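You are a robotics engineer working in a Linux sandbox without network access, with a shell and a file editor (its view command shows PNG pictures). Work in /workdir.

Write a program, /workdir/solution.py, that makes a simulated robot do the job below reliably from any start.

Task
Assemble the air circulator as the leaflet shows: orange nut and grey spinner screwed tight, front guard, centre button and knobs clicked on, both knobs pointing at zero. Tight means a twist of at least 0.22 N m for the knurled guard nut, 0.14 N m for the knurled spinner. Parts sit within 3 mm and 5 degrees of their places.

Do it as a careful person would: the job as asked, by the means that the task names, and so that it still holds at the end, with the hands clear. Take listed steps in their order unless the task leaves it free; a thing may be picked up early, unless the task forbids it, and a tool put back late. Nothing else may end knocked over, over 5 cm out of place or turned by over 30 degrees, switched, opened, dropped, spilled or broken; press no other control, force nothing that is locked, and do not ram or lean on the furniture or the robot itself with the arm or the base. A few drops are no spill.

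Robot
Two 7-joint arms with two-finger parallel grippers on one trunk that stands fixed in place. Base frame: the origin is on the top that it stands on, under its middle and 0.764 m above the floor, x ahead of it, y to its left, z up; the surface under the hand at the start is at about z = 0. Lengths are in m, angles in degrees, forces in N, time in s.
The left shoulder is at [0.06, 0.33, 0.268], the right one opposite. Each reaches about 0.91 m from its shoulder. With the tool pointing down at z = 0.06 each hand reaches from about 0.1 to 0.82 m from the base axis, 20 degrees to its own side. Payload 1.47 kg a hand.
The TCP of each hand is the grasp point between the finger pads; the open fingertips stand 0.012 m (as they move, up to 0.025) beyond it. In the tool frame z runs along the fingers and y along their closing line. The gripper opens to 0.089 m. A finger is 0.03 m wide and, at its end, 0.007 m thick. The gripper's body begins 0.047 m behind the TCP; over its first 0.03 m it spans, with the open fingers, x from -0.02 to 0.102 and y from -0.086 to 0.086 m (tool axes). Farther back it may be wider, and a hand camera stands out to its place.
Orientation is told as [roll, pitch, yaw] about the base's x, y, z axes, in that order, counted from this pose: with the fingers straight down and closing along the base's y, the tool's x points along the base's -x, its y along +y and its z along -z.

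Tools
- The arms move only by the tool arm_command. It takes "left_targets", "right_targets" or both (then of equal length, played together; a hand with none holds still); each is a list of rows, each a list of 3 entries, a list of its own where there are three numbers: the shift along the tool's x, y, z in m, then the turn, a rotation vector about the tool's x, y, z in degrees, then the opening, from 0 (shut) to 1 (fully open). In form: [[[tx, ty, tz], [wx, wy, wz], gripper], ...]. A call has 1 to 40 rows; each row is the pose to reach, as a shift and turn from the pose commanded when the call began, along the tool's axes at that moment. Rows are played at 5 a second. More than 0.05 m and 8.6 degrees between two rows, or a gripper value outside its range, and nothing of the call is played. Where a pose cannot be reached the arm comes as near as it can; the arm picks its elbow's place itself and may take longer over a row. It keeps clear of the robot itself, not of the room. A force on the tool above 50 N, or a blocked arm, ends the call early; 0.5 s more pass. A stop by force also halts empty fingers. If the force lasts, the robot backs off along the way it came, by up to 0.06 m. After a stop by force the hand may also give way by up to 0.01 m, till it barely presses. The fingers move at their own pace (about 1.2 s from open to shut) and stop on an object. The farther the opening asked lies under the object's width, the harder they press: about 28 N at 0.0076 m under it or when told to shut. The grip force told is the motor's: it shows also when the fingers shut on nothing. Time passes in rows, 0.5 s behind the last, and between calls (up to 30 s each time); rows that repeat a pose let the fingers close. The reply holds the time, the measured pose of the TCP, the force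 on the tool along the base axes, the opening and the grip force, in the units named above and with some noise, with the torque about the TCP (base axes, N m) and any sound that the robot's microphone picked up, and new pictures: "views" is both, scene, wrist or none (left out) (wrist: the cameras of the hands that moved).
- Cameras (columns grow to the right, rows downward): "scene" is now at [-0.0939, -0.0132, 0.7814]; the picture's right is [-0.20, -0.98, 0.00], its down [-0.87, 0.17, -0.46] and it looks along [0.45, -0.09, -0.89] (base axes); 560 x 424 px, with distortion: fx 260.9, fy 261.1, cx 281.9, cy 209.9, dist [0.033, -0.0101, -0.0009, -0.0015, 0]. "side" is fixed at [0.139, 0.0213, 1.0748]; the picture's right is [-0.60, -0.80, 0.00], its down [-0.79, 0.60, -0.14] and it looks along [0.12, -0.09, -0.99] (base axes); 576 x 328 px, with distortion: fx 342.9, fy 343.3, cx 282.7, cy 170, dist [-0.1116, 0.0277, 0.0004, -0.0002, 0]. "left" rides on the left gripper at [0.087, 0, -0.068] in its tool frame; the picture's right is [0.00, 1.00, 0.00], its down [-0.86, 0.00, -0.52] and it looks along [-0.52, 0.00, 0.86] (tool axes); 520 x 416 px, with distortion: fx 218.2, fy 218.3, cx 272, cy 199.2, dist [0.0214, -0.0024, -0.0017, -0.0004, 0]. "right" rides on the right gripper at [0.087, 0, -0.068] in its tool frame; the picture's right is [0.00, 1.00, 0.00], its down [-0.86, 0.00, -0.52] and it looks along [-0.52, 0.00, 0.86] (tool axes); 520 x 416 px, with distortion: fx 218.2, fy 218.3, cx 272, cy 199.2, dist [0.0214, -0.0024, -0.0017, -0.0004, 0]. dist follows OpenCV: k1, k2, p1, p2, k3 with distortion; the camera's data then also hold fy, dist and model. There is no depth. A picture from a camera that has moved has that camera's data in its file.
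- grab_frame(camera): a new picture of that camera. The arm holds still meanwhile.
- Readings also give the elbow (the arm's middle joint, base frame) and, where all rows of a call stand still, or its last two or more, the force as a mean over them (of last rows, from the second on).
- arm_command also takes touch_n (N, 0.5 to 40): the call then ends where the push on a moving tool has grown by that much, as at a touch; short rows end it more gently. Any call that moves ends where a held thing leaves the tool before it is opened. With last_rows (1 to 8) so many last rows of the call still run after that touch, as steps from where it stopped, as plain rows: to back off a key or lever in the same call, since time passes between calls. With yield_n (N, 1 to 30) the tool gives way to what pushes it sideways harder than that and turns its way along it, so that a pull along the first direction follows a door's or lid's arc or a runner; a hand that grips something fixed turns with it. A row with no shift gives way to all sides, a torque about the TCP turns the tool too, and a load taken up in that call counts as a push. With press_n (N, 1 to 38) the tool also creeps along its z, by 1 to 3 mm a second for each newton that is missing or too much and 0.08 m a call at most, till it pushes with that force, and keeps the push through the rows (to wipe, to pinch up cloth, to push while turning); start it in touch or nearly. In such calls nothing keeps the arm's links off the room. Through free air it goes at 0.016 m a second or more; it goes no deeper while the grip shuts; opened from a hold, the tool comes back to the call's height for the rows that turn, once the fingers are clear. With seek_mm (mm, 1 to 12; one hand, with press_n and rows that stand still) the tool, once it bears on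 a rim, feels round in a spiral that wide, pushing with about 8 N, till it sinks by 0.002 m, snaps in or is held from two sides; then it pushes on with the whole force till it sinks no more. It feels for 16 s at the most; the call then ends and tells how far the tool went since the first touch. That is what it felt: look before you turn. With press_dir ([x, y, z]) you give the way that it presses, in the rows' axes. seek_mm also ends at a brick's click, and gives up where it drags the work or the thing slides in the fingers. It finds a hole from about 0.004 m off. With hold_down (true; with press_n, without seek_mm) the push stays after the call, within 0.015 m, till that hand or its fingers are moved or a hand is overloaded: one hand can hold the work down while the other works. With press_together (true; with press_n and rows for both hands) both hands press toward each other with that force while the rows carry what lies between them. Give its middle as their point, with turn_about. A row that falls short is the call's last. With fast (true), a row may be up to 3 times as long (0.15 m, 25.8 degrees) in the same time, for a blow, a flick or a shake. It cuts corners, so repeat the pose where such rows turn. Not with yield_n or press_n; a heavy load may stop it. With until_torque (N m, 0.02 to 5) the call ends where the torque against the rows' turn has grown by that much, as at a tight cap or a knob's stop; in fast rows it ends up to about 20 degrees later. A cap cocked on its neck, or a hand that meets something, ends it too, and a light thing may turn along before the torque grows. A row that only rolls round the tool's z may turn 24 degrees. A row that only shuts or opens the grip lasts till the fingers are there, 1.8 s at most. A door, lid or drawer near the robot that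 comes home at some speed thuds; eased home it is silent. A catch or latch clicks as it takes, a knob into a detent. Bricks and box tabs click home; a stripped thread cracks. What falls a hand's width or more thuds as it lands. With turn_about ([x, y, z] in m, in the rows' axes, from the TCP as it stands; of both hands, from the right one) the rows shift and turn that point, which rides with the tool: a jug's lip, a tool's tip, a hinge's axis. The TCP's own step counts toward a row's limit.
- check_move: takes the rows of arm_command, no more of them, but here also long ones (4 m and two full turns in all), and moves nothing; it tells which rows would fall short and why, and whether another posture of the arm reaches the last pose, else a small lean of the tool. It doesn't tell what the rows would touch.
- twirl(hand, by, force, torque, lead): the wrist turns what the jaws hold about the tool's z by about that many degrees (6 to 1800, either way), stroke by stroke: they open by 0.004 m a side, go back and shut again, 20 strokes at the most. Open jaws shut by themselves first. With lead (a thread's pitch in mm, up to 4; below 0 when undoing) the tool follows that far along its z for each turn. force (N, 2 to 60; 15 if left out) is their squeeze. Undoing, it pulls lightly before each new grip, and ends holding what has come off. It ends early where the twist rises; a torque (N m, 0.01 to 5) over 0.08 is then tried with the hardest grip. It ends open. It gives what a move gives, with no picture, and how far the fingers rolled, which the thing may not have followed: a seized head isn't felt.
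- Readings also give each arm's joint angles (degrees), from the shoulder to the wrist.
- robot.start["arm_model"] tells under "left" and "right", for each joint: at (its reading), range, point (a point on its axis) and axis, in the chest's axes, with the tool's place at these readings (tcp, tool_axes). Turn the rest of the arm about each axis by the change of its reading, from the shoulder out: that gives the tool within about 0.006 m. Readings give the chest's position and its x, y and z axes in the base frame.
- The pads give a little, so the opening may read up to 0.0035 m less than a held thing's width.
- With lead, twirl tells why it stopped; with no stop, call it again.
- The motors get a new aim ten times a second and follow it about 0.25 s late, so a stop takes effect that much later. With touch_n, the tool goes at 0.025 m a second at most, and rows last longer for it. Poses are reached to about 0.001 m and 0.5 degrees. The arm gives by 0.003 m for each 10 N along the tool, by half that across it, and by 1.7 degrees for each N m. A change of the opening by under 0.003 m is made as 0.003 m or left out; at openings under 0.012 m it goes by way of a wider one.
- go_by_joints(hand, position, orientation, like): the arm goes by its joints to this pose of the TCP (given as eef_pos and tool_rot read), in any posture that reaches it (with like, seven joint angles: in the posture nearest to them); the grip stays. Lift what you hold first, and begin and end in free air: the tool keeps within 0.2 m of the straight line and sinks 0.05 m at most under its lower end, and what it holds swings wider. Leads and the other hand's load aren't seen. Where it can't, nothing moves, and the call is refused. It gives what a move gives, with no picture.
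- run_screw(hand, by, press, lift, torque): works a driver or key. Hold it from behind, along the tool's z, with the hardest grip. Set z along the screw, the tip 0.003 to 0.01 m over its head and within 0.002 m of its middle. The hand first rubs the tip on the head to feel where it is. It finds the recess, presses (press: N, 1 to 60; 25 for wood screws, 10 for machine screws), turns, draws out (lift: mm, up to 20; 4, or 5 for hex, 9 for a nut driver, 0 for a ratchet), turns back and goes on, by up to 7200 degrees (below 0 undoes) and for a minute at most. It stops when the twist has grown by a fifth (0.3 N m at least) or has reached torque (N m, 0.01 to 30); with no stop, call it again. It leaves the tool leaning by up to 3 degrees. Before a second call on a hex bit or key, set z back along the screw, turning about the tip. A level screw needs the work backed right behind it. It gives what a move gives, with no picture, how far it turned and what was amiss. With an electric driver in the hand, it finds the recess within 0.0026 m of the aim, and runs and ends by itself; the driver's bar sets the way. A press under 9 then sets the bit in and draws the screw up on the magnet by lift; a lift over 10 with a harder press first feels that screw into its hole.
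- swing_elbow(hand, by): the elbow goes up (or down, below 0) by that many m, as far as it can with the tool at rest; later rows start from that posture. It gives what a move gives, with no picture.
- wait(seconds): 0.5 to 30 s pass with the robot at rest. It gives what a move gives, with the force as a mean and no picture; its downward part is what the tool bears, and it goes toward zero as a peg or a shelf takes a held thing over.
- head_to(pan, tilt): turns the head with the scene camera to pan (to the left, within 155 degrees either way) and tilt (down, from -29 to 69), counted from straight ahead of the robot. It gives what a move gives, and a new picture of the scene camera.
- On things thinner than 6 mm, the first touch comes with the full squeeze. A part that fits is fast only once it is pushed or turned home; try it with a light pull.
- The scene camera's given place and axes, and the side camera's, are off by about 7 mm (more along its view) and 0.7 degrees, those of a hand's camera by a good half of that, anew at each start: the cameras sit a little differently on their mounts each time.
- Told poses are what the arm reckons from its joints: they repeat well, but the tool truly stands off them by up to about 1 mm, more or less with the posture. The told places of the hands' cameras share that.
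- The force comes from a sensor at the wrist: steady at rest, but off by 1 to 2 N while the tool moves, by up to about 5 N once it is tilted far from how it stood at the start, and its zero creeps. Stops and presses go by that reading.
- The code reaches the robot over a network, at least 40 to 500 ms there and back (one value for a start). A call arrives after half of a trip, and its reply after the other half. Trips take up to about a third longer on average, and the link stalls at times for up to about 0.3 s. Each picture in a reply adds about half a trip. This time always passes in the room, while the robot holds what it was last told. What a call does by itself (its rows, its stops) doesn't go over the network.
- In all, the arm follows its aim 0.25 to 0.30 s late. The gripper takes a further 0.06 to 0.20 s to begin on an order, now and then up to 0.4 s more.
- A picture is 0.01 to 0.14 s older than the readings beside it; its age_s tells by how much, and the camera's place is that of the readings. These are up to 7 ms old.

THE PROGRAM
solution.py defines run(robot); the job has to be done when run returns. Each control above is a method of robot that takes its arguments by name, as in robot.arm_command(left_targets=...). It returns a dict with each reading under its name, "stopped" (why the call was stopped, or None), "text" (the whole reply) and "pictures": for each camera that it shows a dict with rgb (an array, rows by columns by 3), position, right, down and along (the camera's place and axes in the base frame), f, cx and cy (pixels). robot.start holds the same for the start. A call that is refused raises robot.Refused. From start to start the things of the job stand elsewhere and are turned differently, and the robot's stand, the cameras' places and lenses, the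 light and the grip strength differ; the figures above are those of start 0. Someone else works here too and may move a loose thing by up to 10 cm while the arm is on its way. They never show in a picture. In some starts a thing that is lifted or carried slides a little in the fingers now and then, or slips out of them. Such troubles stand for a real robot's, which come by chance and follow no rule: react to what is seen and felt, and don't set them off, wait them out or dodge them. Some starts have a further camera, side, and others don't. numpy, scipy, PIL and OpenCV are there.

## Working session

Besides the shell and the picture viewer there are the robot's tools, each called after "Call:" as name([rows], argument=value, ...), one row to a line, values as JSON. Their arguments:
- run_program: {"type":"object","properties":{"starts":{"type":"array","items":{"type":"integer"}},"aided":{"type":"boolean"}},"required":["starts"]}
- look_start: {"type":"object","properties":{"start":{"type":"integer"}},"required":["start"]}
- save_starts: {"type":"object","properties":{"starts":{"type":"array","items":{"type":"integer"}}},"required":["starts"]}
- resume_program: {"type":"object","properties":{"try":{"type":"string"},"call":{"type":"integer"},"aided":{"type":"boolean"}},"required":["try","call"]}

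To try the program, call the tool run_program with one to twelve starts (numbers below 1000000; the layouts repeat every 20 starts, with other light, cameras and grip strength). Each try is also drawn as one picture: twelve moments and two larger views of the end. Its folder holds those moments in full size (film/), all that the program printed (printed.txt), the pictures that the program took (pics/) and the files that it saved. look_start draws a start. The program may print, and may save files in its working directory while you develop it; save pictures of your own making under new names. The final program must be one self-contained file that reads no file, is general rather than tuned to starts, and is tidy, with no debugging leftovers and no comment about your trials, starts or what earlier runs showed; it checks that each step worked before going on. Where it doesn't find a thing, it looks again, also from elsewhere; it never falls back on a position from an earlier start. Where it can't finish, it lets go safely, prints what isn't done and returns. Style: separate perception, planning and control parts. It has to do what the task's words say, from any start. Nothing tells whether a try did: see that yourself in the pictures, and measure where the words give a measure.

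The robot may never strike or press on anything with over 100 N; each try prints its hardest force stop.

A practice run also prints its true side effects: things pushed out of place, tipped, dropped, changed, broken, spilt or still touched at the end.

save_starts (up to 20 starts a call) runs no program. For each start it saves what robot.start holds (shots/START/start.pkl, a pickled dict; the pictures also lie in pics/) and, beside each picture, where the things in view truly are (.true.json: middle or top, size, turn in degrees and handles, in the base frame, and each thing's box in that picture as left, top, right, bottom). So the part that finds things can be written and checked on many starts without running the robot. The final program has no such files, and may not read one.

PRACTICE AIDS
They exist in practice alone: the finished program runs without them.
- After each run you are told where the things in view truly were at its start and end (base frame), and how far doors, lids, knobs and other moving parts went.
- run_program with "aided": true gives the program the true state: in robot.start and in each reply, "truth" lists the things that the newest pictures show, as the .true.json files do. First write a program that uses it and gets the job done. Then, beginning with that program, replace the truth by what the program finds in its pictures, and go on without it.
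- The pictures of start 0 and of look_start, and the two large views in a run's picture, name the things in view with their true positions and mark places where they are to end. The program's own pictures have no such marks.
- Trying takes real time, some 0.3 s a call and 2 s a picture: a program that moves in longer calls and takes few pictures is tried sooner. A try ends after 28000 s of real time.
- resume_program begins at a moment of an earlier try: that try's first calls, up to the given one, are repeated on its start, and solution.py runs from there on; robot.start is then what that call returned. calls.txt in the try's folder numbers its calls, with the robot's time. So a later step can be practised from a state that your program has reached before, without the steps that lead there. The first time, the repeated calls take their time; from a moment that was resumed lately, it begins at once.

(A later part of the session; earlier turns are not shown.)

```bash
cd /workdir && wc -l src/*.py && cat src/60_job.py
```

```text
   68 src/10_geometry.py
   43 src/15_gripper.py
  121 src/20_kit.py
   78 src/30_view.py
  120 src/31_search.py
   99 src/32_fit.py
   81 src/40_kinematics.py
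  109 src/42_scene.py
  191 src/44_planner.py
  162 src/50_hand.py
  174 src/52_workplace.py
  257 src/60_job.py
 1503 total


# ---------------------------------------------------------------------------------------------
# The job
# ---------------------------------------------------------------------------------------------

class Moved(Trouble):
    """A part is not where the plan had it, but its new place is known."""


class Assembly:
    """Takes the parts from the board and fastens them on the stand, in the leaflet's order."""

    def __init__(self, robot):
        self.place = Workplace(robot)
        self.scene, self.planner = self.place.scene, self.place.planner

    def run(self):
        self.place.prepare()
        for index, item in enumerate(self.scene.items):
            if item.part is REAR_GUARD:
                for later in self.scene.items[index + 1:]:
                    self.persist(self.make_handy, later)
            self.persist(self.mount, item)

    def withdraw(self):
        """Sets down what is held, and takes the hands away."""
        with suppress(Trouble):
            self.free(self.place.working)
        for hand in self.place.hands:
            with suppress(Trouble):
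                self.place.park(hand)

    def persist(self, step, item):
        """Does a step, and starts it afresh after a mishap."""
        mishap = None
        for _ in range(10):
            try:
                if mishap is not None:
                    self.recover(item, mishap)
                    mishap = None
                return step(item)
            except Trouble as trouble:
                print(f"Trying again: {trouble}.")
                if mishap is None and not isinstance(trouble, Moved):
                    mishap = self.place.working.position
        raise Trouble(f"the {item.part.name} could not be mounted")

    def recover(self, item, mishap):
        """Gets the hand free after a mishap at this point, and finds out how things stand now."""
        hand = self.place.working
        held = hand.grip is not None
        self.free(hand)
        self.place.look_at_stand(hand)
        if not held:
            self.place.find(hand, item, mishap)

    def free(self, hand):
        """Leaves the hand empty and in free air, whatever it was doing."""
        hand.ease()
        if hand.grip is not None:
            item = self.scene.held
            self.put_down(hand, item, *self.planner.setting_down(hand.arm, hand.grip, item))
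        elif not hand.opening:
            hand.open(hand.gap + 0.012)

    def make_handy(self, item):
        """Moves an item that lies awkwardly to a better spot; returns the plan to mount it."""
        for _ in range(3):
            plan = self.planner.mounting(item)
            if plan is not None and plan.cost < 2.5:
                break
            option = self.planner.relocation(item)
            if option is None or plan is not None and option[0] > plan.cost - 0.7:
                break
            _, move, spot = option
            hand = self.grasp(item, move)
            if self.lift(hand, item):
                self.put_down(hand, item, spot, move.put_heading)
        return plan

    def grasp(self, item, plan):
        """Closes a hand on an item; returns that hand."""
        hand, part, planned = self.place.use(plan.arm), item.part, item.place
        hand.open(part.opening)
        self.place.travel(hand, plan.grip.pose(planned.position, plan.pick_heading).backed(0.10))
        for looks in range(1, 7):
            before, item.place = item.place, self.place.locate(hand, item)
            if (level_distance(item.place.position, planned.position) > 0.008
                    or abs(wrap(item.place.yaw - planned.yaw)) > 12.0):
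                raise Moved(f"the {part.name} has moved")
            pose = plan.grip.pose(item.place.position, plan.pick_heading)
            if looks > 1 and level_distance(item.place.position, before.position) < 0.0015:
                break
            hand.move(pose.backed(0.035))
        if hand.feel(pose, pose.axes[:, 2], step=0.004) and hand.miss(pose) > 0.002:
            raise Trouble(f"the fingers came down on something at the {part.name}")
        hand.shut()
        if not max(0.001, part.width - 0.004) < hand.gap < part.width + 0.004:
            raise Trouble(f"the fingers did not close on the {part.name}")
        hand.grip, self.scene.held = plan.grip.taken(hand.pose, item.place), item
        hand.look()
        return hand

    def lift(self, hand, item):
        """Takes the grasped item up, unless it turns out to be fast on its place."""
        part, rise = item.part, 0.012
        if level_distance(item.place.position, self.scene.target(item, 0.0)) < 0.008:
            if hand.feel(hand.pose.shifted(0.006 * UP), UP, force=4.0) and part.click_top:
                item.mounted = True
                self.let_go(hand, part)
                return False
            rise += part.meets - part.rests
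        hand.move(hand.pose.shifted(rise * UP))
        hand.move(hand.pose.backed(0.06))
        hand.look()
        return True

    def let_go(self, hand, part):
        hand.ease()
        hand.open(part.width + 0.016)
        hand.move(hand.pose.shifted(0.04 * UP), step=0.015)

    def put_down(self, hand, item, spot, heading):
        pose = hand.grip.pose(spot, heading)
        self.place.travel(hand, pose.shifted(0.015 * UP))
        hand.look()
        hand.feel(pose.shifted(-0.003 * UP))
        place = hand.grip.place(hand.pose)
        item.place = replace(place, position=at_height(place.position, spot[2]))
        self.let_go(hand, item.part)

    def mount(self, item):
        part, plan = item.part, self.make_handy(item)
        if plan is None:
            raise Trouble(f"no hand can bring the {part.name} to the stand")
        hand = self.place.use(plan.arm)
        self.place.travel(hand, plan.grip.pose(self.scene.target(item, max(part.meets + 0.04, 0.16)), plan.put_heading))
        self.place.inspect_stand(hand)
        self.grasp(item, plan)
        if not self.lift(hand, item):
            return
        heading = self.scene.stand.yaw - hand.grip.turn if part is KNOB else plan.put_heading
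        self.place.travel(hand, hand.grip.pose(self.scene.target(item, part.meets + 0.014), heading))
        if part in (KNOB, FRONT_GUARD):
            hand.look()
        else:
            self.place.inspect_stand(hand)
        self.put_on(hand, item, heading)
        if part.lead:
            self.screw(hand, item)
        elif part.click_top:
            self.click(hand, item)
        else:
            self.let_go(hand, part)
        hand.move(hand.pose.at(max(hand.position[2], 0.2)))
        if not part.lead and not part.click_top and not self.place.shows_seated(hand, item):
            raise Trouble(f"the {part.name} is not on its place")
        item.mounted = True
        with suppress(Trouble):
            self.place.inspect_stand(hand)

    def put_on(self, hand, item, heading):
        """Lowers the held part till it rests on its place, feeling round for the way in."""
        part, grip = item.part, hand.grip

        def height():
            return grip.place(hand.pose).position[2] - self.scene.stand.position[2]

        hand.sounds = ""
        offsets = [np.zeros(3)] + [radius * unit(angle) for radius, count in ((0.002, 6), (0.004, 10))
                                   for angle in np.arange(count) * 360.0 / count]
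        for offset in offsets:
            goal = grip.pose(self.scene.target(item, part.rests - 0.006) + offset, heading)
            hand.move(goal.at(hand.position[2] - 0.005))
            if not hand.feel(goal):
                raise Trouble(f"the {part.name} met nothing where its place should be")
            if height() < part.rests + 0.0025 and not part.lead:
                return
            for _ in range(4):
                before = height()
                hand.press(3.0 if part.rim_grip else 7.0)
                if height() < part.rests + 0.0025:
                    return
                if before - height() < 0.0004:
                    break
            hand.ease()
            if height() < part.rests + 0.0025:
                return
            hand.move(hand.pose.shifted(0.010 * UP))
        raise Trouble(f"the {part.name} does not go onto its place")

    def click(self, hand, item):
        """Pushes a part home: first in the grip, then from above with the shut fingers."""
        part = item.part
        clicked = hand.press_till_click(np.arange(10.0, part.grip_push + 1.0, 7.0))
        self.let_go(hand, part)
        if clicked:
            return
        push = self.planner.push(hand.arm, item, hand.pose.heading)
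        if push is None:
            raise Trouble(f"the fingers cannot get at the {part.name} to push it")
        hand.shut()
        self.place.travel(hand, push.shifted(0.010 * UP))
        hand.feel(push.shifted(-0.005 * UP))
        clicked = hand.press_till_click((17.0, 24.0, 31.0, 38.0), beyond=3)
        hand.move(hand.pose.shifted(0.03 * UP))
        if not clicked:
            raise Trouble(f"the {part.name} did not click")

    def screw(self, hand, item):
        """Runs a nut down its thread and tightens it; one that binds on the way is undone."""
        part, turns = item.part, 0.0
        needed = 1000.0 * (part.rests - part.seat) / part.lead
        hand.press(7.0)
        hand.ease()
        top = hand.position[2]
        for _ in range(int(needed) + 5):
            rolled, tight = hand.twirl(360.0, part.lead, 0.07)
            turns += rolled / 360.0
            hand.move(Pose(at_height(hand.position, top - 0.001 * part.lead * min(turns, needed - 1.0)),
                           hand.pose.heading), within=0.001)
            if tight:
                break
        if tight and turns < needed - 2.5:
            hand.twirl(-360.0 * (turns + 0.5), -part.lead, part.twist)
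        if not tight or turns < needed - 2.5:
            raise Trouble(f"the {part.name} does not run down its thread")
        if not any(self.tighten(hand, part) for _ in range(3)):
            print(f"The {part.name} may not be tight: the fingers slip on it.")
        hand.move(hand.pose.shifted(0.04 * UP), step=0.015)

    def tighten(self, hand, part):
        """Turns a nut on in small steps till the wrist feels its twist; the push keeps the stand still."""
        hand.move(Pose(hand.position, hand.arm.azimuth(hand.position) + 30.0))
        zero = hand.twist()
        hand.shut()
        hand.press(6.0)
        tight = False
        for _ in range(40):
            hand.play([(np.zeros(3), np.array([0.0, 0.0, 2.0]))] * 2)
            if tight := hand.twist() - zero > part.twist:
                break
        hand.ease()
        hand.open(part.width + 0.016)
        return tight


def run(robot):
    assembly = Assembly(robot)
    try:
        assembly.run()
    except Trouble as trouble:
        print(f"Stopped: {trouble}.")
    assembly.withdraw()
    missing = [item.part.name for item in assembly.scene.loose()]
    print(f"Not mounted: {', '.join(missing)}." if missing else "The air circulator is assembled.")
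```

```bash
cd /workdir && cat src/50_hand.py && cat src/52_workplace.py
```

```text
# ---------------------------------------------------------------------------------------------
# Control
# ---------------------------------------------------------------------------------------------

class Trouble(Exception):
    """A step did not work out."""


class Refusal(Trouble):
    """The robot would not make a move."""


class Hand:
    """One arm with its gripper and its camera."""

    def __init__(self, robot, arm):
        self.robot, self.arm, self.side = robot, arm, arm.side
        self.reading = robot.start
        self.opening = FULL_OPENING     # as commanded
        self.grip = None                # how it holds what it holds
        self.mount = np.zeros(6)        # correction of the camera's place
        self.wood = None
        self.sounds = ""
        self.loaded = False

    def read(self, name):
        return np.array(self.reading[f"{self.side}_{name}"])

    @property
    def position(self):
        return self.read("eef_pos")

    @property
    def axes(self):
        return Rotation.from_euler("xyz", self.read("tool_rot"), degrees=True).as_matrix() @ FINGERS_DOWN

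    @property
    def pose(self):
        camera_side = self.axes[:, 0]
        return Pose(self.position, bearing(camera_side), float(np.degrees(np.arcsin(-camera_side[2]))))

    @property
    def gap(self):
        return float(self.read("finger_gap"))

    def call(self, tool, may_stop=False, **arguments):
        """Uses one of the robot's tools; tells whether it stopped early, where it may."""
        try:
            self.reading = getattr(self.robot, tool)(**arguments)
        except self.robot.Refused as refused:
            raise Refusal(f"the {self.side} arm refused a move: {refused}") from refused
        self.sounds += " ".join(line for line in self.reading["text"].splitlines() if line.startswith("heard"))
        stopped = self.reading["stopped"] or ""
        emptied = "left the tool" in stopped
        if self.grip is not None and (emptied or self.gap < 0.2 * self.grip.part.width):
            lost, self.grip = self.grip.part, None
            raise Trouble(f"the {lost.name} slipped out of the fingers")
        if stopped and not emptied and not may_stop:
            raise Trouble(f"the {self.side} hand was stopped: {stopped}")
        return bool(stopped)

    def look(self):
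        view = View(self.robot.grab_frame(camera=self.side)["pictures"][self.side], self.mount, self.wood)
        self.wood = view.wood
        for faces in finger_blocks(self.gap):
            view.hide(self.position + block_points(faces) @ self.axes.T)
        return view

    def rest(self, seconds=0.5):
        self.call("wait", seconds=seconds)

    def rows(self, goal, step):
        shift = self.axes.T @ (goal.position - self.position)
        turn = Rotation.from_matrix(self.axes.T @ goal.axes).as_rotvec(degrees=True)
        count = int(np.ceil(max(np.linalg.norm(shift) / step, np.linalg.norm(turn) / 8.0, 1.0)))
        return [(share * shift, share * turn) for share in np.arange(1, count + 1) / count]

    def play(self, rows, **options):
        targets = [[list(map(float, shift)), list(map(float, turn)), self.opening / FULL_OPENING]
                   for shift, turn in rows]
        return self.call("arm_command", **{f"{self.side}_targets": targets}, **options)

    def stay(self, count=1, **options):
        return self.play([(np.zeros(3), np.zeros(3))] * count, **options)

    def open(self, opening):
        self.grip, self.opening = None, min(opening, FULL_OPENING)
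        self.stay()

    def shut(self):
        self.opening = 0.0
        self.stay()

    def miss(self, goal):
        """How far the tool is from a pose; a degree counts as a millimetre."""
        turn = Rotation.from_matrix(self.axes.T @ goal.axes).magnitude()
        return max(np.linalg.norm(goal.position - self.position), 0.001 * np.degrees(turn))

    def move(self, goal, within=0.003, step=0.025):
        """Goes straight to a pose, and corrects till it is there."""
        for _ in range(3):
            if self.miss(goal) <= within:
                return
            self.play(self.rows(goal, step)[:40])
        if self.miss(goal) > max(within, 0.004):
            raise Trouble(f"the {self.side} hand cannot get to where it is needed")

    def swing(self, goal):
        """Goes round the arm's base to a pose, by its joints, so that the elbow stays up."""
        for pose in self.arm.path(self.pose, goal, 0.15, 80.0):
            joints, reached = self.arm.solve([pose])
            orientation = Rotation.from_matrix(pose.axes @ FINGERS_DOWN).as_euler("xyz", degrees=True)
            if reached[0]:
                with suppress(Refusal):
                    self.call("go_by_joints", hand=self.side, position=pose.position.tolist(),
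                              orientation=orientation.tolist(), like=joints[0].tolist())
                    continue
            for between in self.arm.path(self.pose, pose, 0.15, 40.0):
                self.play(self.rows(between, 0.04))

    def feel(self, goal, way=-UP, step=0.002, force=3.0):
        """Lines up with a pose, then goes slowly this way toward it; tells whether it touched something."""
        shift, turn = self.rows(goal, 1.0)[-1]
        way = self.axes.T @ way
        left = np.linspace(shift @ way, 0.0, int(np.clip(shift @ way / step, 1, 40)) + 1)[1:]
        return self.play([(shift - distance * way, turn) for distance in left], touch_n=force, may_stop=True)

    def press(self, force):
        """Pushes straight down, giving way sideways."""
        self.stay(8, press_n=force, yield_n=1.0, press_dir=(-self.axes[2]).tolist(), may_stop=True)
        self.loaded = force > 1.0

    def ease(self):
        """Takes off the load of a push, so that the tool does not spring when it comes free."""
        if self.loaded:
            self.press(1.0)

    def press_till_click(self, forces, beyond=0):
        """Pushes harder and harder, then beyond that by some millimetres; tells whether it clicked."""
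        for force in forces:
            if "snap" not in self.sounds:
                self.press(force)
        for _ in range(beyond):
            if "snap" not in self.sounds and not self.reading["stopped"]:
                self.play([(-0.001 * self.axes[2], np.zeros(3))] * 2, may_stop=True)
        self.ease()
        return "snap" in self.sounds

    def twirl(self, angle, lead, torque):
        """Screws on by up to this angle, ending open; tells how far it went and whether the twist rose."""
        self.grip = None
        stopped = self.call("twirl", hand=self.side, by=angle, force=25.0, lead=lead, torque=torque, may_stop=True)
        self.opening = self.gap
        return abs(self.reading["fingers rolled"]), stopped

    def twist(self):
        """The torque about the upright that the tool bears: the mean of the last reading and a new one."""
        last = self.read("moment")[2]
        self.rest()
        return float(last + self.read("moment")[2]) / 2


class Workplace:
    """Moves the hands clear of things, and keeps the scene up to date by looking."""

    def __init__(self, robot):
        self.robot = robot
        self.hands = [Hand(robot, Arm(robot.start, side)) for side in ("left", "right")]
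        self.working = self.hands[0]
        self.scene = Scene()
        self.planner = Planner([hand.arm for hand in self.hands], self.scene)

    def travel(self, hand, goal):
        """Goes up, across and down to a pose."""
        height = 0.32
        if self.scene.stand is not None:
            solids = self.scene.solids(self.scene.held if hand.grip else None)
            height = self.planner.transit_height([hand.pose] + hand.arm.path(hand.pose, goal),
                                                 hand_points(max(hand.opening, hand.gap), hand.grip), solids)
        hand.move(hand.pose.at(max(height, hand.position[2])), within=0.005, step=0.04)
        hand.swing(goal.at(max(height, goal.position[2])))
        hand.move(goal)

    def park(self, hand):
        if hand.miss(hand.arm.parking()) > 0.02:
            self.travel(hand, hand.arm.parking())

    def use(self, arm):
        """The hand of this arm, with the other one out of its way."""
        chosen, other = self.hands if self.hands[0].arm is arm else self.hands[::-1]
        self.park(other)
        self.working = chosen
        return chosen

    def look_from(self, hand, point, roll):
        self.use(hand.arm)
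        self.travel(hand, self.planner.viewpoint(hand.arm, point, roll))
        return hand.look()

    def overview(self):
        """Finds the board and the stand roughly, with the head."""
        for hand in self.hands:
            self.park(hand)
        for pan, tilt in ((0.0, 62.0), (-25.0, 58.0), (25.0, 58.0), (0.0, 48.0)):
            view = View(self.robot.head_to(pan=pan, tilt=tilt)["pictures"]["scene"])
            board = find_board([view])
            found = search([view], STAND, board, least=0.3) if board else []
            if found:
                self.scene.board = replace(board, half=np.maximum(board.half, BOARD_HALF))
                self.scene.stand = replace(found[0], yaw=stand_bearing([view], found[0].position))
                return
        raise Trouble("the motor stand is nowhere to be seen")

    def calibrate(self, hand):
        """Finds how the hand's camera sits, from views of the stand from all sides."""
        views = []
        for roll, aside, z in ((-80, 0.08, 0.27), (-130, 0.0, 0.2), (-40, 0.0, 0.2),
                               (40, 0.0, 0.2), (130, 0.0, 0.2), (80, -0.08, 0.27)):
            middle = self.scene.stand.to_base(np.array([-0.03, 0.0, z]))
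            views.append(self.look_from(hand, middle + aside * unit(hand.arm.azimuth(middle) + 90.0), roll))
            if len(views) == 1:
                for found in recognise(views[0], STAND, around(self.scene.stand.position, 0.12), height=0.004):
                    self.scene.stand = replace(found, position=at_height(found.position, BOARD_TOP))
        stand = fit(views, STAND.outlines, self.scene.stand, yaw=3.0, mount=hand.mount)
        if stand.quality < 0.55:
            hand.mount[:] = 0.0
            return False
        self.scene.stand = stand
        return True

    def board_view(self, hand, ahead, aside, roll):
        point = self.scene.board.place.to_base(np.array([ahead, aside * np.sign(hand.arm.base[1]), 0.32]))
        return self.look_from(hand, point, wrap(self.scene.board.place.yaw + roll - hand.arm.azimuth(point)))

    def prepare(self):
        """Gets to know the cameras and the place of everything."""
        self.overview()
        views = []
        for hand in self.hands:
            if not any(self.calibrate(hand) for _ in range(3)):
                raise Trouble("the motor stand does not show clearly")
            views.append(self.board_view(hand, 0.05, 0.19, 0.0))
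        board = find_board(views)
        if board is not None and np.allclose(board.half, BOARD_HALF, atol=0.03):
            self.scene.board = board
        self.identify(views)
        self.survey()

    def sighting(self, views, item, areas):
        """The best place in these areas at which the views show a part like this item and no other item."""
        scene, part = self.scene, item.part
        others = [scene.target(other, 0.0) if other.mounted else other.place.position for other in scene.items
                  if other.part is part and other is not item and other.place is not None]
        found = [place for view in views for area in areas for place in recognise(view, part, area, 2)
                 if place.position[2] > scene.ground(place.position) - 0.002
                 and all(level_distance(place.position, other) > part.radius for other in others)]
        best = max(found, key=lambda place: place.quality, default=None)
        return best and replace(best, yaw=scene.board.place.yaw)

    def identify(self, views):
        """Gives the loose items whose places are not known those that show on the board in these views."""
        for item in self.scene.loose():
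            item.place = item.place or self.sighting(views, item, [self.scene.board])

    def tour(self):
        """Views of the board from more and more sides."""
        for spot in ((0.05, 0.19, 0.0), (0.0, 0.27, 60.0), (0.0, 0.10, -60.0), (-0.04, 0.25, -70.0), (0.08, 0.08, 50.0)):
            for hand in sorted(self.hands, key=lambda hand: hand.miss(hand.arm.parking()), reverse=True):
                yield self.board_view(hand, *spot)

    def survey(self):
        """Looks on till every loose item is found."""
        views = self.tour()
        while unseen := [item for item in self.scene.loose() if item.place is None]:
            view = next(views, None)
            if view is None:
                raise Trouble(f"the {unseen[0].part.name} is nowhere to be seen")
            self.identify([view])

    def find(self, hand, item, last):
        """Looks for an item round the point where it was last, then all over the board."""
        scene = self.scene
        areas = [scene.board, scene.deck, around(scene.target(item, item.part.rests), 0.006),
                 around(at_height(last, 0.0), 0.25)]
        near = (self.look_from(hand, at_height(last, np.clip(last[2] + 0.1, 0.2, 0.28)), roll) for roll in (0.0, 90.0, -90.0))
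        for view in chain(near, self.tour()):
            place = self.sighting([view], item, areas)
            if place is not None:
                item.place = place
                return
        raise Trouble(f"the {item.part.name} is nowhere to be seen")

    def locate(self, hand, item):
        """Measures where a loose item is, from where the hand stands."""
        view, part = hand.look(), item.part
        place = fit([view], part.outlines, pull_in(view, part.outlines, item.place, 0.006))
        if place.quality < 0.5:
            place = self.sighting([view], item, [around(item.place.position, 0.13)])
            if place is None or self.scene.ground(place.position) != self.scene.ground(item.place.position):
                raise Trouble(f"the {part.name} is not where it was")
        yaw = pointer_bearing(view, place.position) if part is KNOB else None
        return replace(place, yaw=item.place.yaw if yaw is None else yaw)

    def stand_in(self, view, radius):
        """The stand as this view shows it, no farther than radius from where it was."""
        scene, outlines = self.scene, self.scene.stand_outlines()
        guess = pull_in(view, outlines, scene.stand, radius)
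        if radius > 0.05 and not scene.guarded:
            guess = next(iter(recognise(view, STAND, around(scene.stand.position, radius))), guess)
        stand = fit([view], outlines, guess, yaw=1e-3 if scene.guarded else 3.0)
        return replace(stand, position=at_height(stand.position, BOARD_TOP), tilt=0.0)

    def inspect_stand(self, hand):
        """Measures where the stand is, and so that all on it sits right: from where the hand is, or from above."""
        above = at_height(self.scene.stand.position, 0.28)
        for view in chain([hand.look()], (self.look_from(hand, above, roll) for roll in (0.0, 90.0, -90.0))):
            if hand.grip is not None:
                view.hide(hand.position + hand.grip.points() @ hand.axes.T)
            for radius in (0.004, 0.12):
                stand = self.stand_in(view, radius)
                if stand.quality > 0.42:
                    self.scene.stand = stand
                    return
        raise Trouble("the motor stand does not show as it should")

    def look_at_stand(self, hand):
        self.travel(hand, self.planner.viewpoint(hand.arm, at_height(self.scene.stand.position, 0.25), 0.0))
        self.inspect_stand(hand)

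    def shows_seated(self, hand, item):
        """Whether the item's outlines show on its seat."""
        view, seat = hand.look(), Place(self.scene.target(item, item.part.seat))
        outlines = [outline for outline in item.part.outlines if not outline.hole]
        return fit([view], outlines, pull_in(view, outlines, seat, 0.003)).quality > 0.4
```

```bash
cd /workdir && cat lg.sh; cat dev/hooks.py; cat src/20_kit.py
```

```text
# usage: lg.sh START [pattern] ; latest log of that start
D=$(ls -d runs/*_start$1 | sort | tail -1); echo $D
if [ -n "$2" ]; then grep -nE "$2" $D/log.txt | cut -c1-${3:-200}; else cut -c1-200 $D/log.txt; fi


# ---- development hooks ----
import pickle, sys, time, traceback
np.set_printoptions(precision=4, suppress=True, linewidth=220)
_LOG = open('log.txt', 'w'); _N = [0, 0]; _CUR = {}
def log(*a): print(*a, file=_LOG, flush=True)
_print = print
def print(*a, **k):
    _print(*a, **k)
    if 'file' not in k: log('>>>', *a)
def _where():
    f = sys._getframe(2); names = []
    while f:
        n = f.f_code.co_name
        if n in ('grasp', 'lift', 'find', 'free', 'shows_seated', 'look_at_stand', 'put_down', 'put_on', 'click', 'screw', 'mount', 'calibrate', 'inspect_stand', 'locate', 'board_view', 'park', 'travel', 'let_go', 'recover', 'feel', 'press', 'ease', 'held_change', 'check', 'shift_stand', 'tighten', 'push_home', 'verify'): names.append(n)
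        if 'item' in f.f_locals and hasattr(f.f_locals['item'], 'part') and 'item' not in _CUR: _CUR['item'] = f.f_locals['item']
        f = f.f_back
    it = _CUR.pop('item', None)
    return (it.part.name.split()[0] if it else '-'), '.'.join(names[::-1][-3:])
_call = Hand.call
def call(self, tool, may_stop=False, **kw):
    w = _where(); _N[0] += 1
    try: return _call(self, tool, may_stop, **kw)
    except Refusal as e:
        log('   REFUSED', tool, e); raise
    finally:
        r = self.reading; rows = kw.get(self.side + '_targets')
        extra = [l[:110] for l in r['text'].split('\n') if not l.startswith(('clock', 'left_', 'right_', 'chest', 'head pan', 'left joints', 'right joints', 'taken', 'truth', 'stops so far'))]
        p = self.pose
        log(f"{r['clock']:6.1f} {self.side[0]} {w[0]}:{w[1]} {tool[:6]}{len(rows) if rows else ''}", kw.get('press_n', ''), p.position, f"h{p.heading:.1f} l{p.lean:.1f} F{self.read('contact_force').round(1)} Mz{self.read('moment')[2]} g{self.gap} q3 {self.read('joint angles')[2]:.0f}", *extra)
Hand.call = call
class _Spy:
    def __init__(s, robot): s.r = robot; s.last = None
    def __getattr__(s, k): return getattr(s.r, k)
    def grab_frame(s, **kw): s.last = s.r.grab_frame(**kw); return s.last
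_look = Hand.look
def look(self):
    v = _look(self); w = _where(); _N[1] += 1
    d = dict(v.picture); d.update(hand=self.side, tcp=self.position, axes=self.axes, gap=self.gap, truth=self.robot.last.get('truth'), mount=self.mount.copy(),
                                  grip=None if self.grip is None else (self.grip.part.name, self.grip.lean, self.grip.foot, self.grip.turn), wood=v.wood)
    sc = _JOB[0].scene
    d['scene'] = dict(stand=(sc.stand.position, sc.stand.yaw), items=[(i.part.name, None if i.place is None else (i.place.position, i.place.yaw), i.mounted) for i in sc.items])
    name = f'{_N[1]:03d}_{w[0]}_{w[1].split(".")[-1]}.pkl'; pickle.dump(d, open(name, 'wb')); v.truth = d['truth']; _CUR['view'] = v
    t = ''
    if self.grip is not None and d['truth']:
        T = _truth(v, self.grip.part, self.grip.place(self.pose).position)
        if T: t = f'held est-true {(self.grip.place(self.pose).position - T.position) * 1e3} tilt {T.tilt} yaw {wrap(self.grip.place(self.pose).yaw - T.yaw):.1f}'
    log('       look', name, t); return v
Hand.look = look
_KEY = {'stand': 'motor', 'knob': 'knob', 'rear guard': 'rear fan', 'guard nut': 'nut', 'rotor': 'rotor', 'spinner': 'spinner', 'front guard': 'front fan', 'centre button': 'button'}
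def _truth(v, part, near):
    out = []
    for t in v.truth or []:
        if _KEY[part.name] in t['name']:
            y = t['yaw'] + 90; c = np.array(t['centre'])
            if part.name == 'stand': c = c + 0.038 * unit(y)
            if part.name == 'rotor': c = c + about_z(y) @ [0.0031, 0.0037, 0]
            out.append(Place(at_height(c, t['foot_top_z'][0]), y, t['tilt']))
    return min(out, key=lambda p: level_distance(p.position, near), default=None)
def _report(tag, part, p):
    if p is None: return log('       ', tag, 'NONE')
    T = _truth(_CUR['view'], part, p.position)
    log('       ', tag, p.position, f'yaw {p.yaw:.1f} q{p.quality:.2f}', f'err {((p.position - T.position) * 1e3).round(1)} {wrap(p.yaw - T.yaw):.1f} tilt {T.tilt}' if T else '')
def _wrap(cls, name, after):
    f = getattr(cls, name)
    def g(self, *a, **k):
        r = f(self, *a, **k); after(self, r, *a); return r
    g.__name__ = name; setattr(cls, name, g)
_wrap(Workplace, 'locate', lambda s, r, hand, item, *a: _report('locate', item.part, r))
_wrap(Workplace, 'inspect_stand', lambda s, r, *a: _report('stand', STAND, s.scene.stand))
_wrap(Workplace, 'find', lambda s, r, hand, item, *a: _report('found', item.part, item.place))
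_wrap(Workplace, 'shows_seated', lambda s, r, *a: log('        seated', r))
_wrap(Workplace, 'calibrate', lambda s, r, hand: (_report('calibrated', STAND, s.scene.stand), log('        mount', hand.mount, r)))
_wrap(Workplace, 'identify', lambda s, r, *a: log('        items', [(i.part.name[:5], None if i.place is None else (i.place.position[:2].round(3).tolist(), round(i.place.quality, 2))) for i in s.scene.loose()], s.scene.board))
def _plan(p): return None if p is None else f'{p.arm.side} lean {p.grip.lean} pick {p.pick_heading:.0f} put {p.put_heading:.0f} cost {p.cost:.1f}'
_wrap(Assembly, 'make_handy', lambda s, r, item: log('        PLAN', item.part.name, _plan(r)))
_wrap(Planner, 'relocation', lambda s, r, item: log('        RELOC', item.part.name, r and (round(r[0], 1), _plan(r[1]), r[2])))
_JOB = []
_init = Assembly.__init__
def init(self, robot): _JOB.append(self); _init(self, robot)
Assembly.__init__ = init
_run = run
def run(robot):
    t0 = time.process_time(); t1 = time.time()
    try: _run(_Spy(robot))
    except Exception: log(traceback.format_exc()); raise
    finally: _print('cpu %.0f real %.0f calls %d looks %d' % (time.process_time() - t0, time.time() - t1, *_N))


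# ---------------------------------------------------------------------------------------------
# The kit. Each part's frame has its origin at the middle of its foot; the stand's lies under the
# shaft, with x pointing from the knobs to the motor, which is the way to the dials' zero.
# ---------------------------------------------------------------------------------------------

@dataclass(frozen=True)
class Outline:
    """A convex edge of a part; the channel is higher inside it (sense 1) or outside (sense -1)."""
    points: np.ndarray
    channel: str
    contrast: float
    sense: float = 1.0
    hole: bool = False
    cover: np.ndarray = None    # corners of a body that may hide it

    def shifted(self, shift):
        return replace(self, points=self.points + shift)


@dataclass(frozen=True)
class Band:
    """A ring round a part's axis, and the shares of a colour there that count as none and as all."""
    colour: str
    z: float
    radii: tuple
    shares: tuple = (0.3, 1.0)


@dataclass(frozen=True, eq=False)
class Part:
    name: str
    body: tuple              # cylinders (radius, bottom, top, perhaps a bore) that enclose it
    bands: tuple
    outlines: tuple
    width: float = 0.0       # between the fingers
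    opening: float = 0.0     # of the fingers as they come down
    tips: float = 0.0        # height of the fingertips over the foot in the grip
    rim_grip: float = 0.0    # from the axis to the grip, if it is taken by its wall
    meets: float = 0.0       # height of its foot over the stand's where the two can first touch,
    rests: float = 0.0       # where it rests when put on loosely,
    seat: float = 0.0        # and where it is home
    click_top: float = 0.0   # for a push fit: height of the face to push on
    grip_push: float = 17.0  # and the hardest push that the grip on it bears
    lead: float = 0.0        # for a thread: its pitch in mm
    twist: float = 0.0       # and the torque to tighten it with, in N m

    @property
    def radius(self):
        return max(cylinder[0] for cylinder in self.body)

    @property
    def height(self):
        return max(cylinder[2] for cylinder in self.body)

    def hull(self):
        return np.vstack([rings((radius, bottom), (radius, top))[::4] for radius, bottom, top, *_ in self.body])


def rings(*profile):
    return np.array([r * unit(angle) + z * UP for r, z in profile for angle in range(0, 360, 5)])


def plate(back, front, side, corner, heights):
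    centres = [(front - corner, side - corner), (back + corner, side - corner),
               (back + corner, corner - side), (front - corner, corner - side)]
    return np.array([at_height(centre, z) + corner * unit(90 * quarter + angle) for z in heights
                     for quarter, centre in enumerate(centres) for angle in range(0, 91, 10)])


BOARD_TOP, BOARD_HALF = 0.009, np.array([0.17, 0.38])
STAND_BACK, STAND_FRONT, STAND_SIDE, STAND_DECK = -0.1312, 0.055, 0.064, 0.028
PINS = (np.array([-0.1071, 0.0311, 0.0]), np.array([-0.1071, -0.0311, 0.0]))

STAND = Part(
    "stand", ((0.042, 0.0, 0.090), (0.0165, 0.090, 0.108), (0.005, 0.108, 0.146)),
    (Band("white", 0.107, (0.006, 0.014), (0.2, 0.9)), Band("teal", 0.09, (0.026, 0.036), (0.4, 1.0))),
    (Outline(plate(STAND_BACK, STAND_FRONT, STAND_SIDE, 0.023, (0.0238, 0.0128)), "cool", 0.08),
     Outline(rings((0.016, 0.1063), (0.0163, 0.090)), "red", 0.08)))
KNOB = Part(
    "knob", ((0.0135, 0.0, 0.017),),
    (Band("white", 0.016, (0.0, 0.011)), Band("wood", 0.012, (0.020, 0.026))),
    (Outline(rings((0.0134, 0.0155), (0.0115, 0.017)), "pale", 0.15),),
    width=0.0265, opening=0.050, tips=0.0025, meets=0.036, rests=0.0297, seat=0.0285, click_top=0.017)
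REAR_GUARD = Part(
    "rear guard", ((0.060, 0.0, 0.003), (0.072, 0.003, 0.015, 0.055), (0.0835, 0.015, 0.046, 0.074)),
    (Band("white", 0.003, (0.020, 0.031)), Band("wood", 0.0, (0.0, 0.012), (0.1, 0.8)),
     Band("white", 0.046, (0.078, 0.084), (0.1, 0.8)), Band("wood", 0.01, (0.040, 0.070), (0.05, 0.4))),
    (Outline(rings((0.0175, 0.003)), "pale", 0.15, -1, True), Outline(rings((0.0337, 0.003)), "pale", 0.15),
     Outline(rings((0.0828, 0.046)), "pale", 0.15)),
    width=0.0045, opening=0.030, tips=0.035, rim_grip=0.081, meets=0.146, rests=0.090, seat=0.090)
NUT = Part(
    "guard nut", ((0.026, 0.0, 0.012),),
    (Band("orange", 0.012, (0.018, 0.025), (0.2, 1.0)), Band("orange", 0.012, (0.0, 0.010), (0.8, 0.0)),
     Band("orange", 0.012, (0.034, 0.040), (0.6, 0.0))),
    (Outline(rings((0.026, 0.012)), "warm", 0.05), Outline(rings((0.0168, 0.012)), "warm", 0.05, -1, True)),
    width=0.052, opening=0.072, tips=0.002, meets=0.146, rests=0.100, seat=0.093, lead=1.2, twist=0.29)
ROTOR = Part(
    "rotor", ((0.067, 0.0, 0.019), (0.020, 0.0, 0.026)),
    (Band("blue", 0.026, (0.007, 0.019), (0.2, 1.0)), Band("blue", 0.015, (0.030, 0.055), (0.2, 0.7)),
     Band("blue", 0.015, (0.070, 0.082), (0.4, 0.0))),
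    (Outline(rings((0.004, 0.026)), "pale", 0.15, -1, True), Outline(rings((0.0197, 0.026)), "pale", 0.08)),
    width=0.040, opening=0.060, tips=0.020, meets=0.146, rests=0.109, seat=0.109)
SPINNER = Part(
    "spinner", ((0.015, 0.0, 0.020),),
    (Band("dark", 0.015, (0.0, 0.011)), Band("wood", 0.010, (0.022, 0.028))),
    (Outline(rings((0.015, 0.001), (0.0151, 0.012), (0.011, 0.0172), (0.005, 0.0195)), "red", 0.04, -1),),
    width=0.0297, opening=0.055, tips=0.0055, meets=0.146, rests=0.140, seat=0.135, lead=1.0, twist=0.20)
FRONT_GUARD = Part(
    "front guard", ((0.0885, 0.0, 0.037), (0.024, 0.0, 0.048), (0.005, 0.0, 0.058)),
    (Band("white", 0.048, (0.0, 0.021)), Band("teal", 0.008, (0.080, 0.088), (0.05, 0.7)),
     Band("wood", 0.03, (0.045, 0.070), (0.05, 0.35))),
    (Outline(rings((0.0239, 0.0475)), "pale", 0.1), Outline(rings((0.0877, 0.001), (0.0877, 0.011)), "warm", 0.05, -1)),
    width=0.048, opening=0.064, tips=0.038, meets=0.137, rests=0.130, seat=0.129, click_top=0.058,
    grip_push=38.0)
BUTTON = Part(
    "centre button", ((0.019, 0.0, 0.015),),
    (Band("orange", 0.011, (0.0, 0.015)), Band("orange", 0.011, (0.026, 0.032), (0.5, 0.0))),
    (Outline(rings((0.0191, 0.0098), (0.011, 0.0135)), "warm", 0.05),),
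    width=0.0375, opening=0.060, tips=0.0025, meets=0.187, rests=0.1795, seat=0.178, click_top=0.015)
```

```bash
cd /workdir && grep -n "twirl" runs/034_start60/log.txt | head -30 | cut -c1-420; echo; grep -n "twirl" runs/034_start73/log.txt | head -30 | cut -c1-420
```

```text
428: 593.1 r guard:mount.screw twirl  [ 0.3078 -0.1089  0.1338] h-139.1 l0.1 F[0.6 0.2 0.2] Mz-0.02 g0.064 q3 51 fingers rolled: 360.0 strokes: 4
430: 625.6 r guard:mount.screw twirl  [ 0.308  -0.1091  0.1323] h-139.5 l-0.6 F[0.6 0.  0.1] Mz-0.02 g0.0756 q3 50 fingers rolled: 360.0 strokes: 3
431: 673.9 r guard:mount.screw twirl  [ 0.3077 -0.1093  0.132 ] h35.3 l0.2 F[0.5 0.1 0.1] Mz-0.02 g0.0743 q3 20 fingers rolled: 246.0 strokes: 5 stopped: the twist at the wrist rose to the torque asked for
433: 744.6 r guard:mount.screw twirl  [ 0.3073 -0.109   0.1339] h-154.8 l-0.1 F[ 0.5  0.  -0.2] Mz-0.02 g0.0743 q3 -6 fingers rolled: -890.0 strokes: 6

279: 376.2 r guard:mount.screw twirl  [ 0.3985 -0.1989  0.1272] h19.8 l-0.4 F[ 0.  -0.7 -0.5] Mz-0.01 g0.0739 q3 5 fingers rolled: 360.0 strokes: 4
280: 410.7 r guard:mount.screw twirl  [ 0.3986 -0.1989  0.1257] h20.0 l-0.4 F[-0.1 -0.5 -0.3] Mz-0.02 g0.0739 q3 7 fingers rolled: 360.0 strokes: 4
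281: 451.6 r guard:mount.screw twirl  [ 0.3988 -0.1989  0.1252] h-98.7 l-0.0 F[ 0.1 -0.8 -0.3] Mz-0.02 g0.0743 q3 21 fingers rolled: 242.0 strokes: 6 stopped: the twist at the wrist rose to the torque asked for
282: 521.8 r guard:mount.screw twirl  [ 0.3991 -0.1985  0.1292] h-178.4 l0.1 F[ 0.3 -0.8 -0.4] Mz-0.01 g0.0743 q3 -8 fingers rolled: -1000.0 strokes: 6
```

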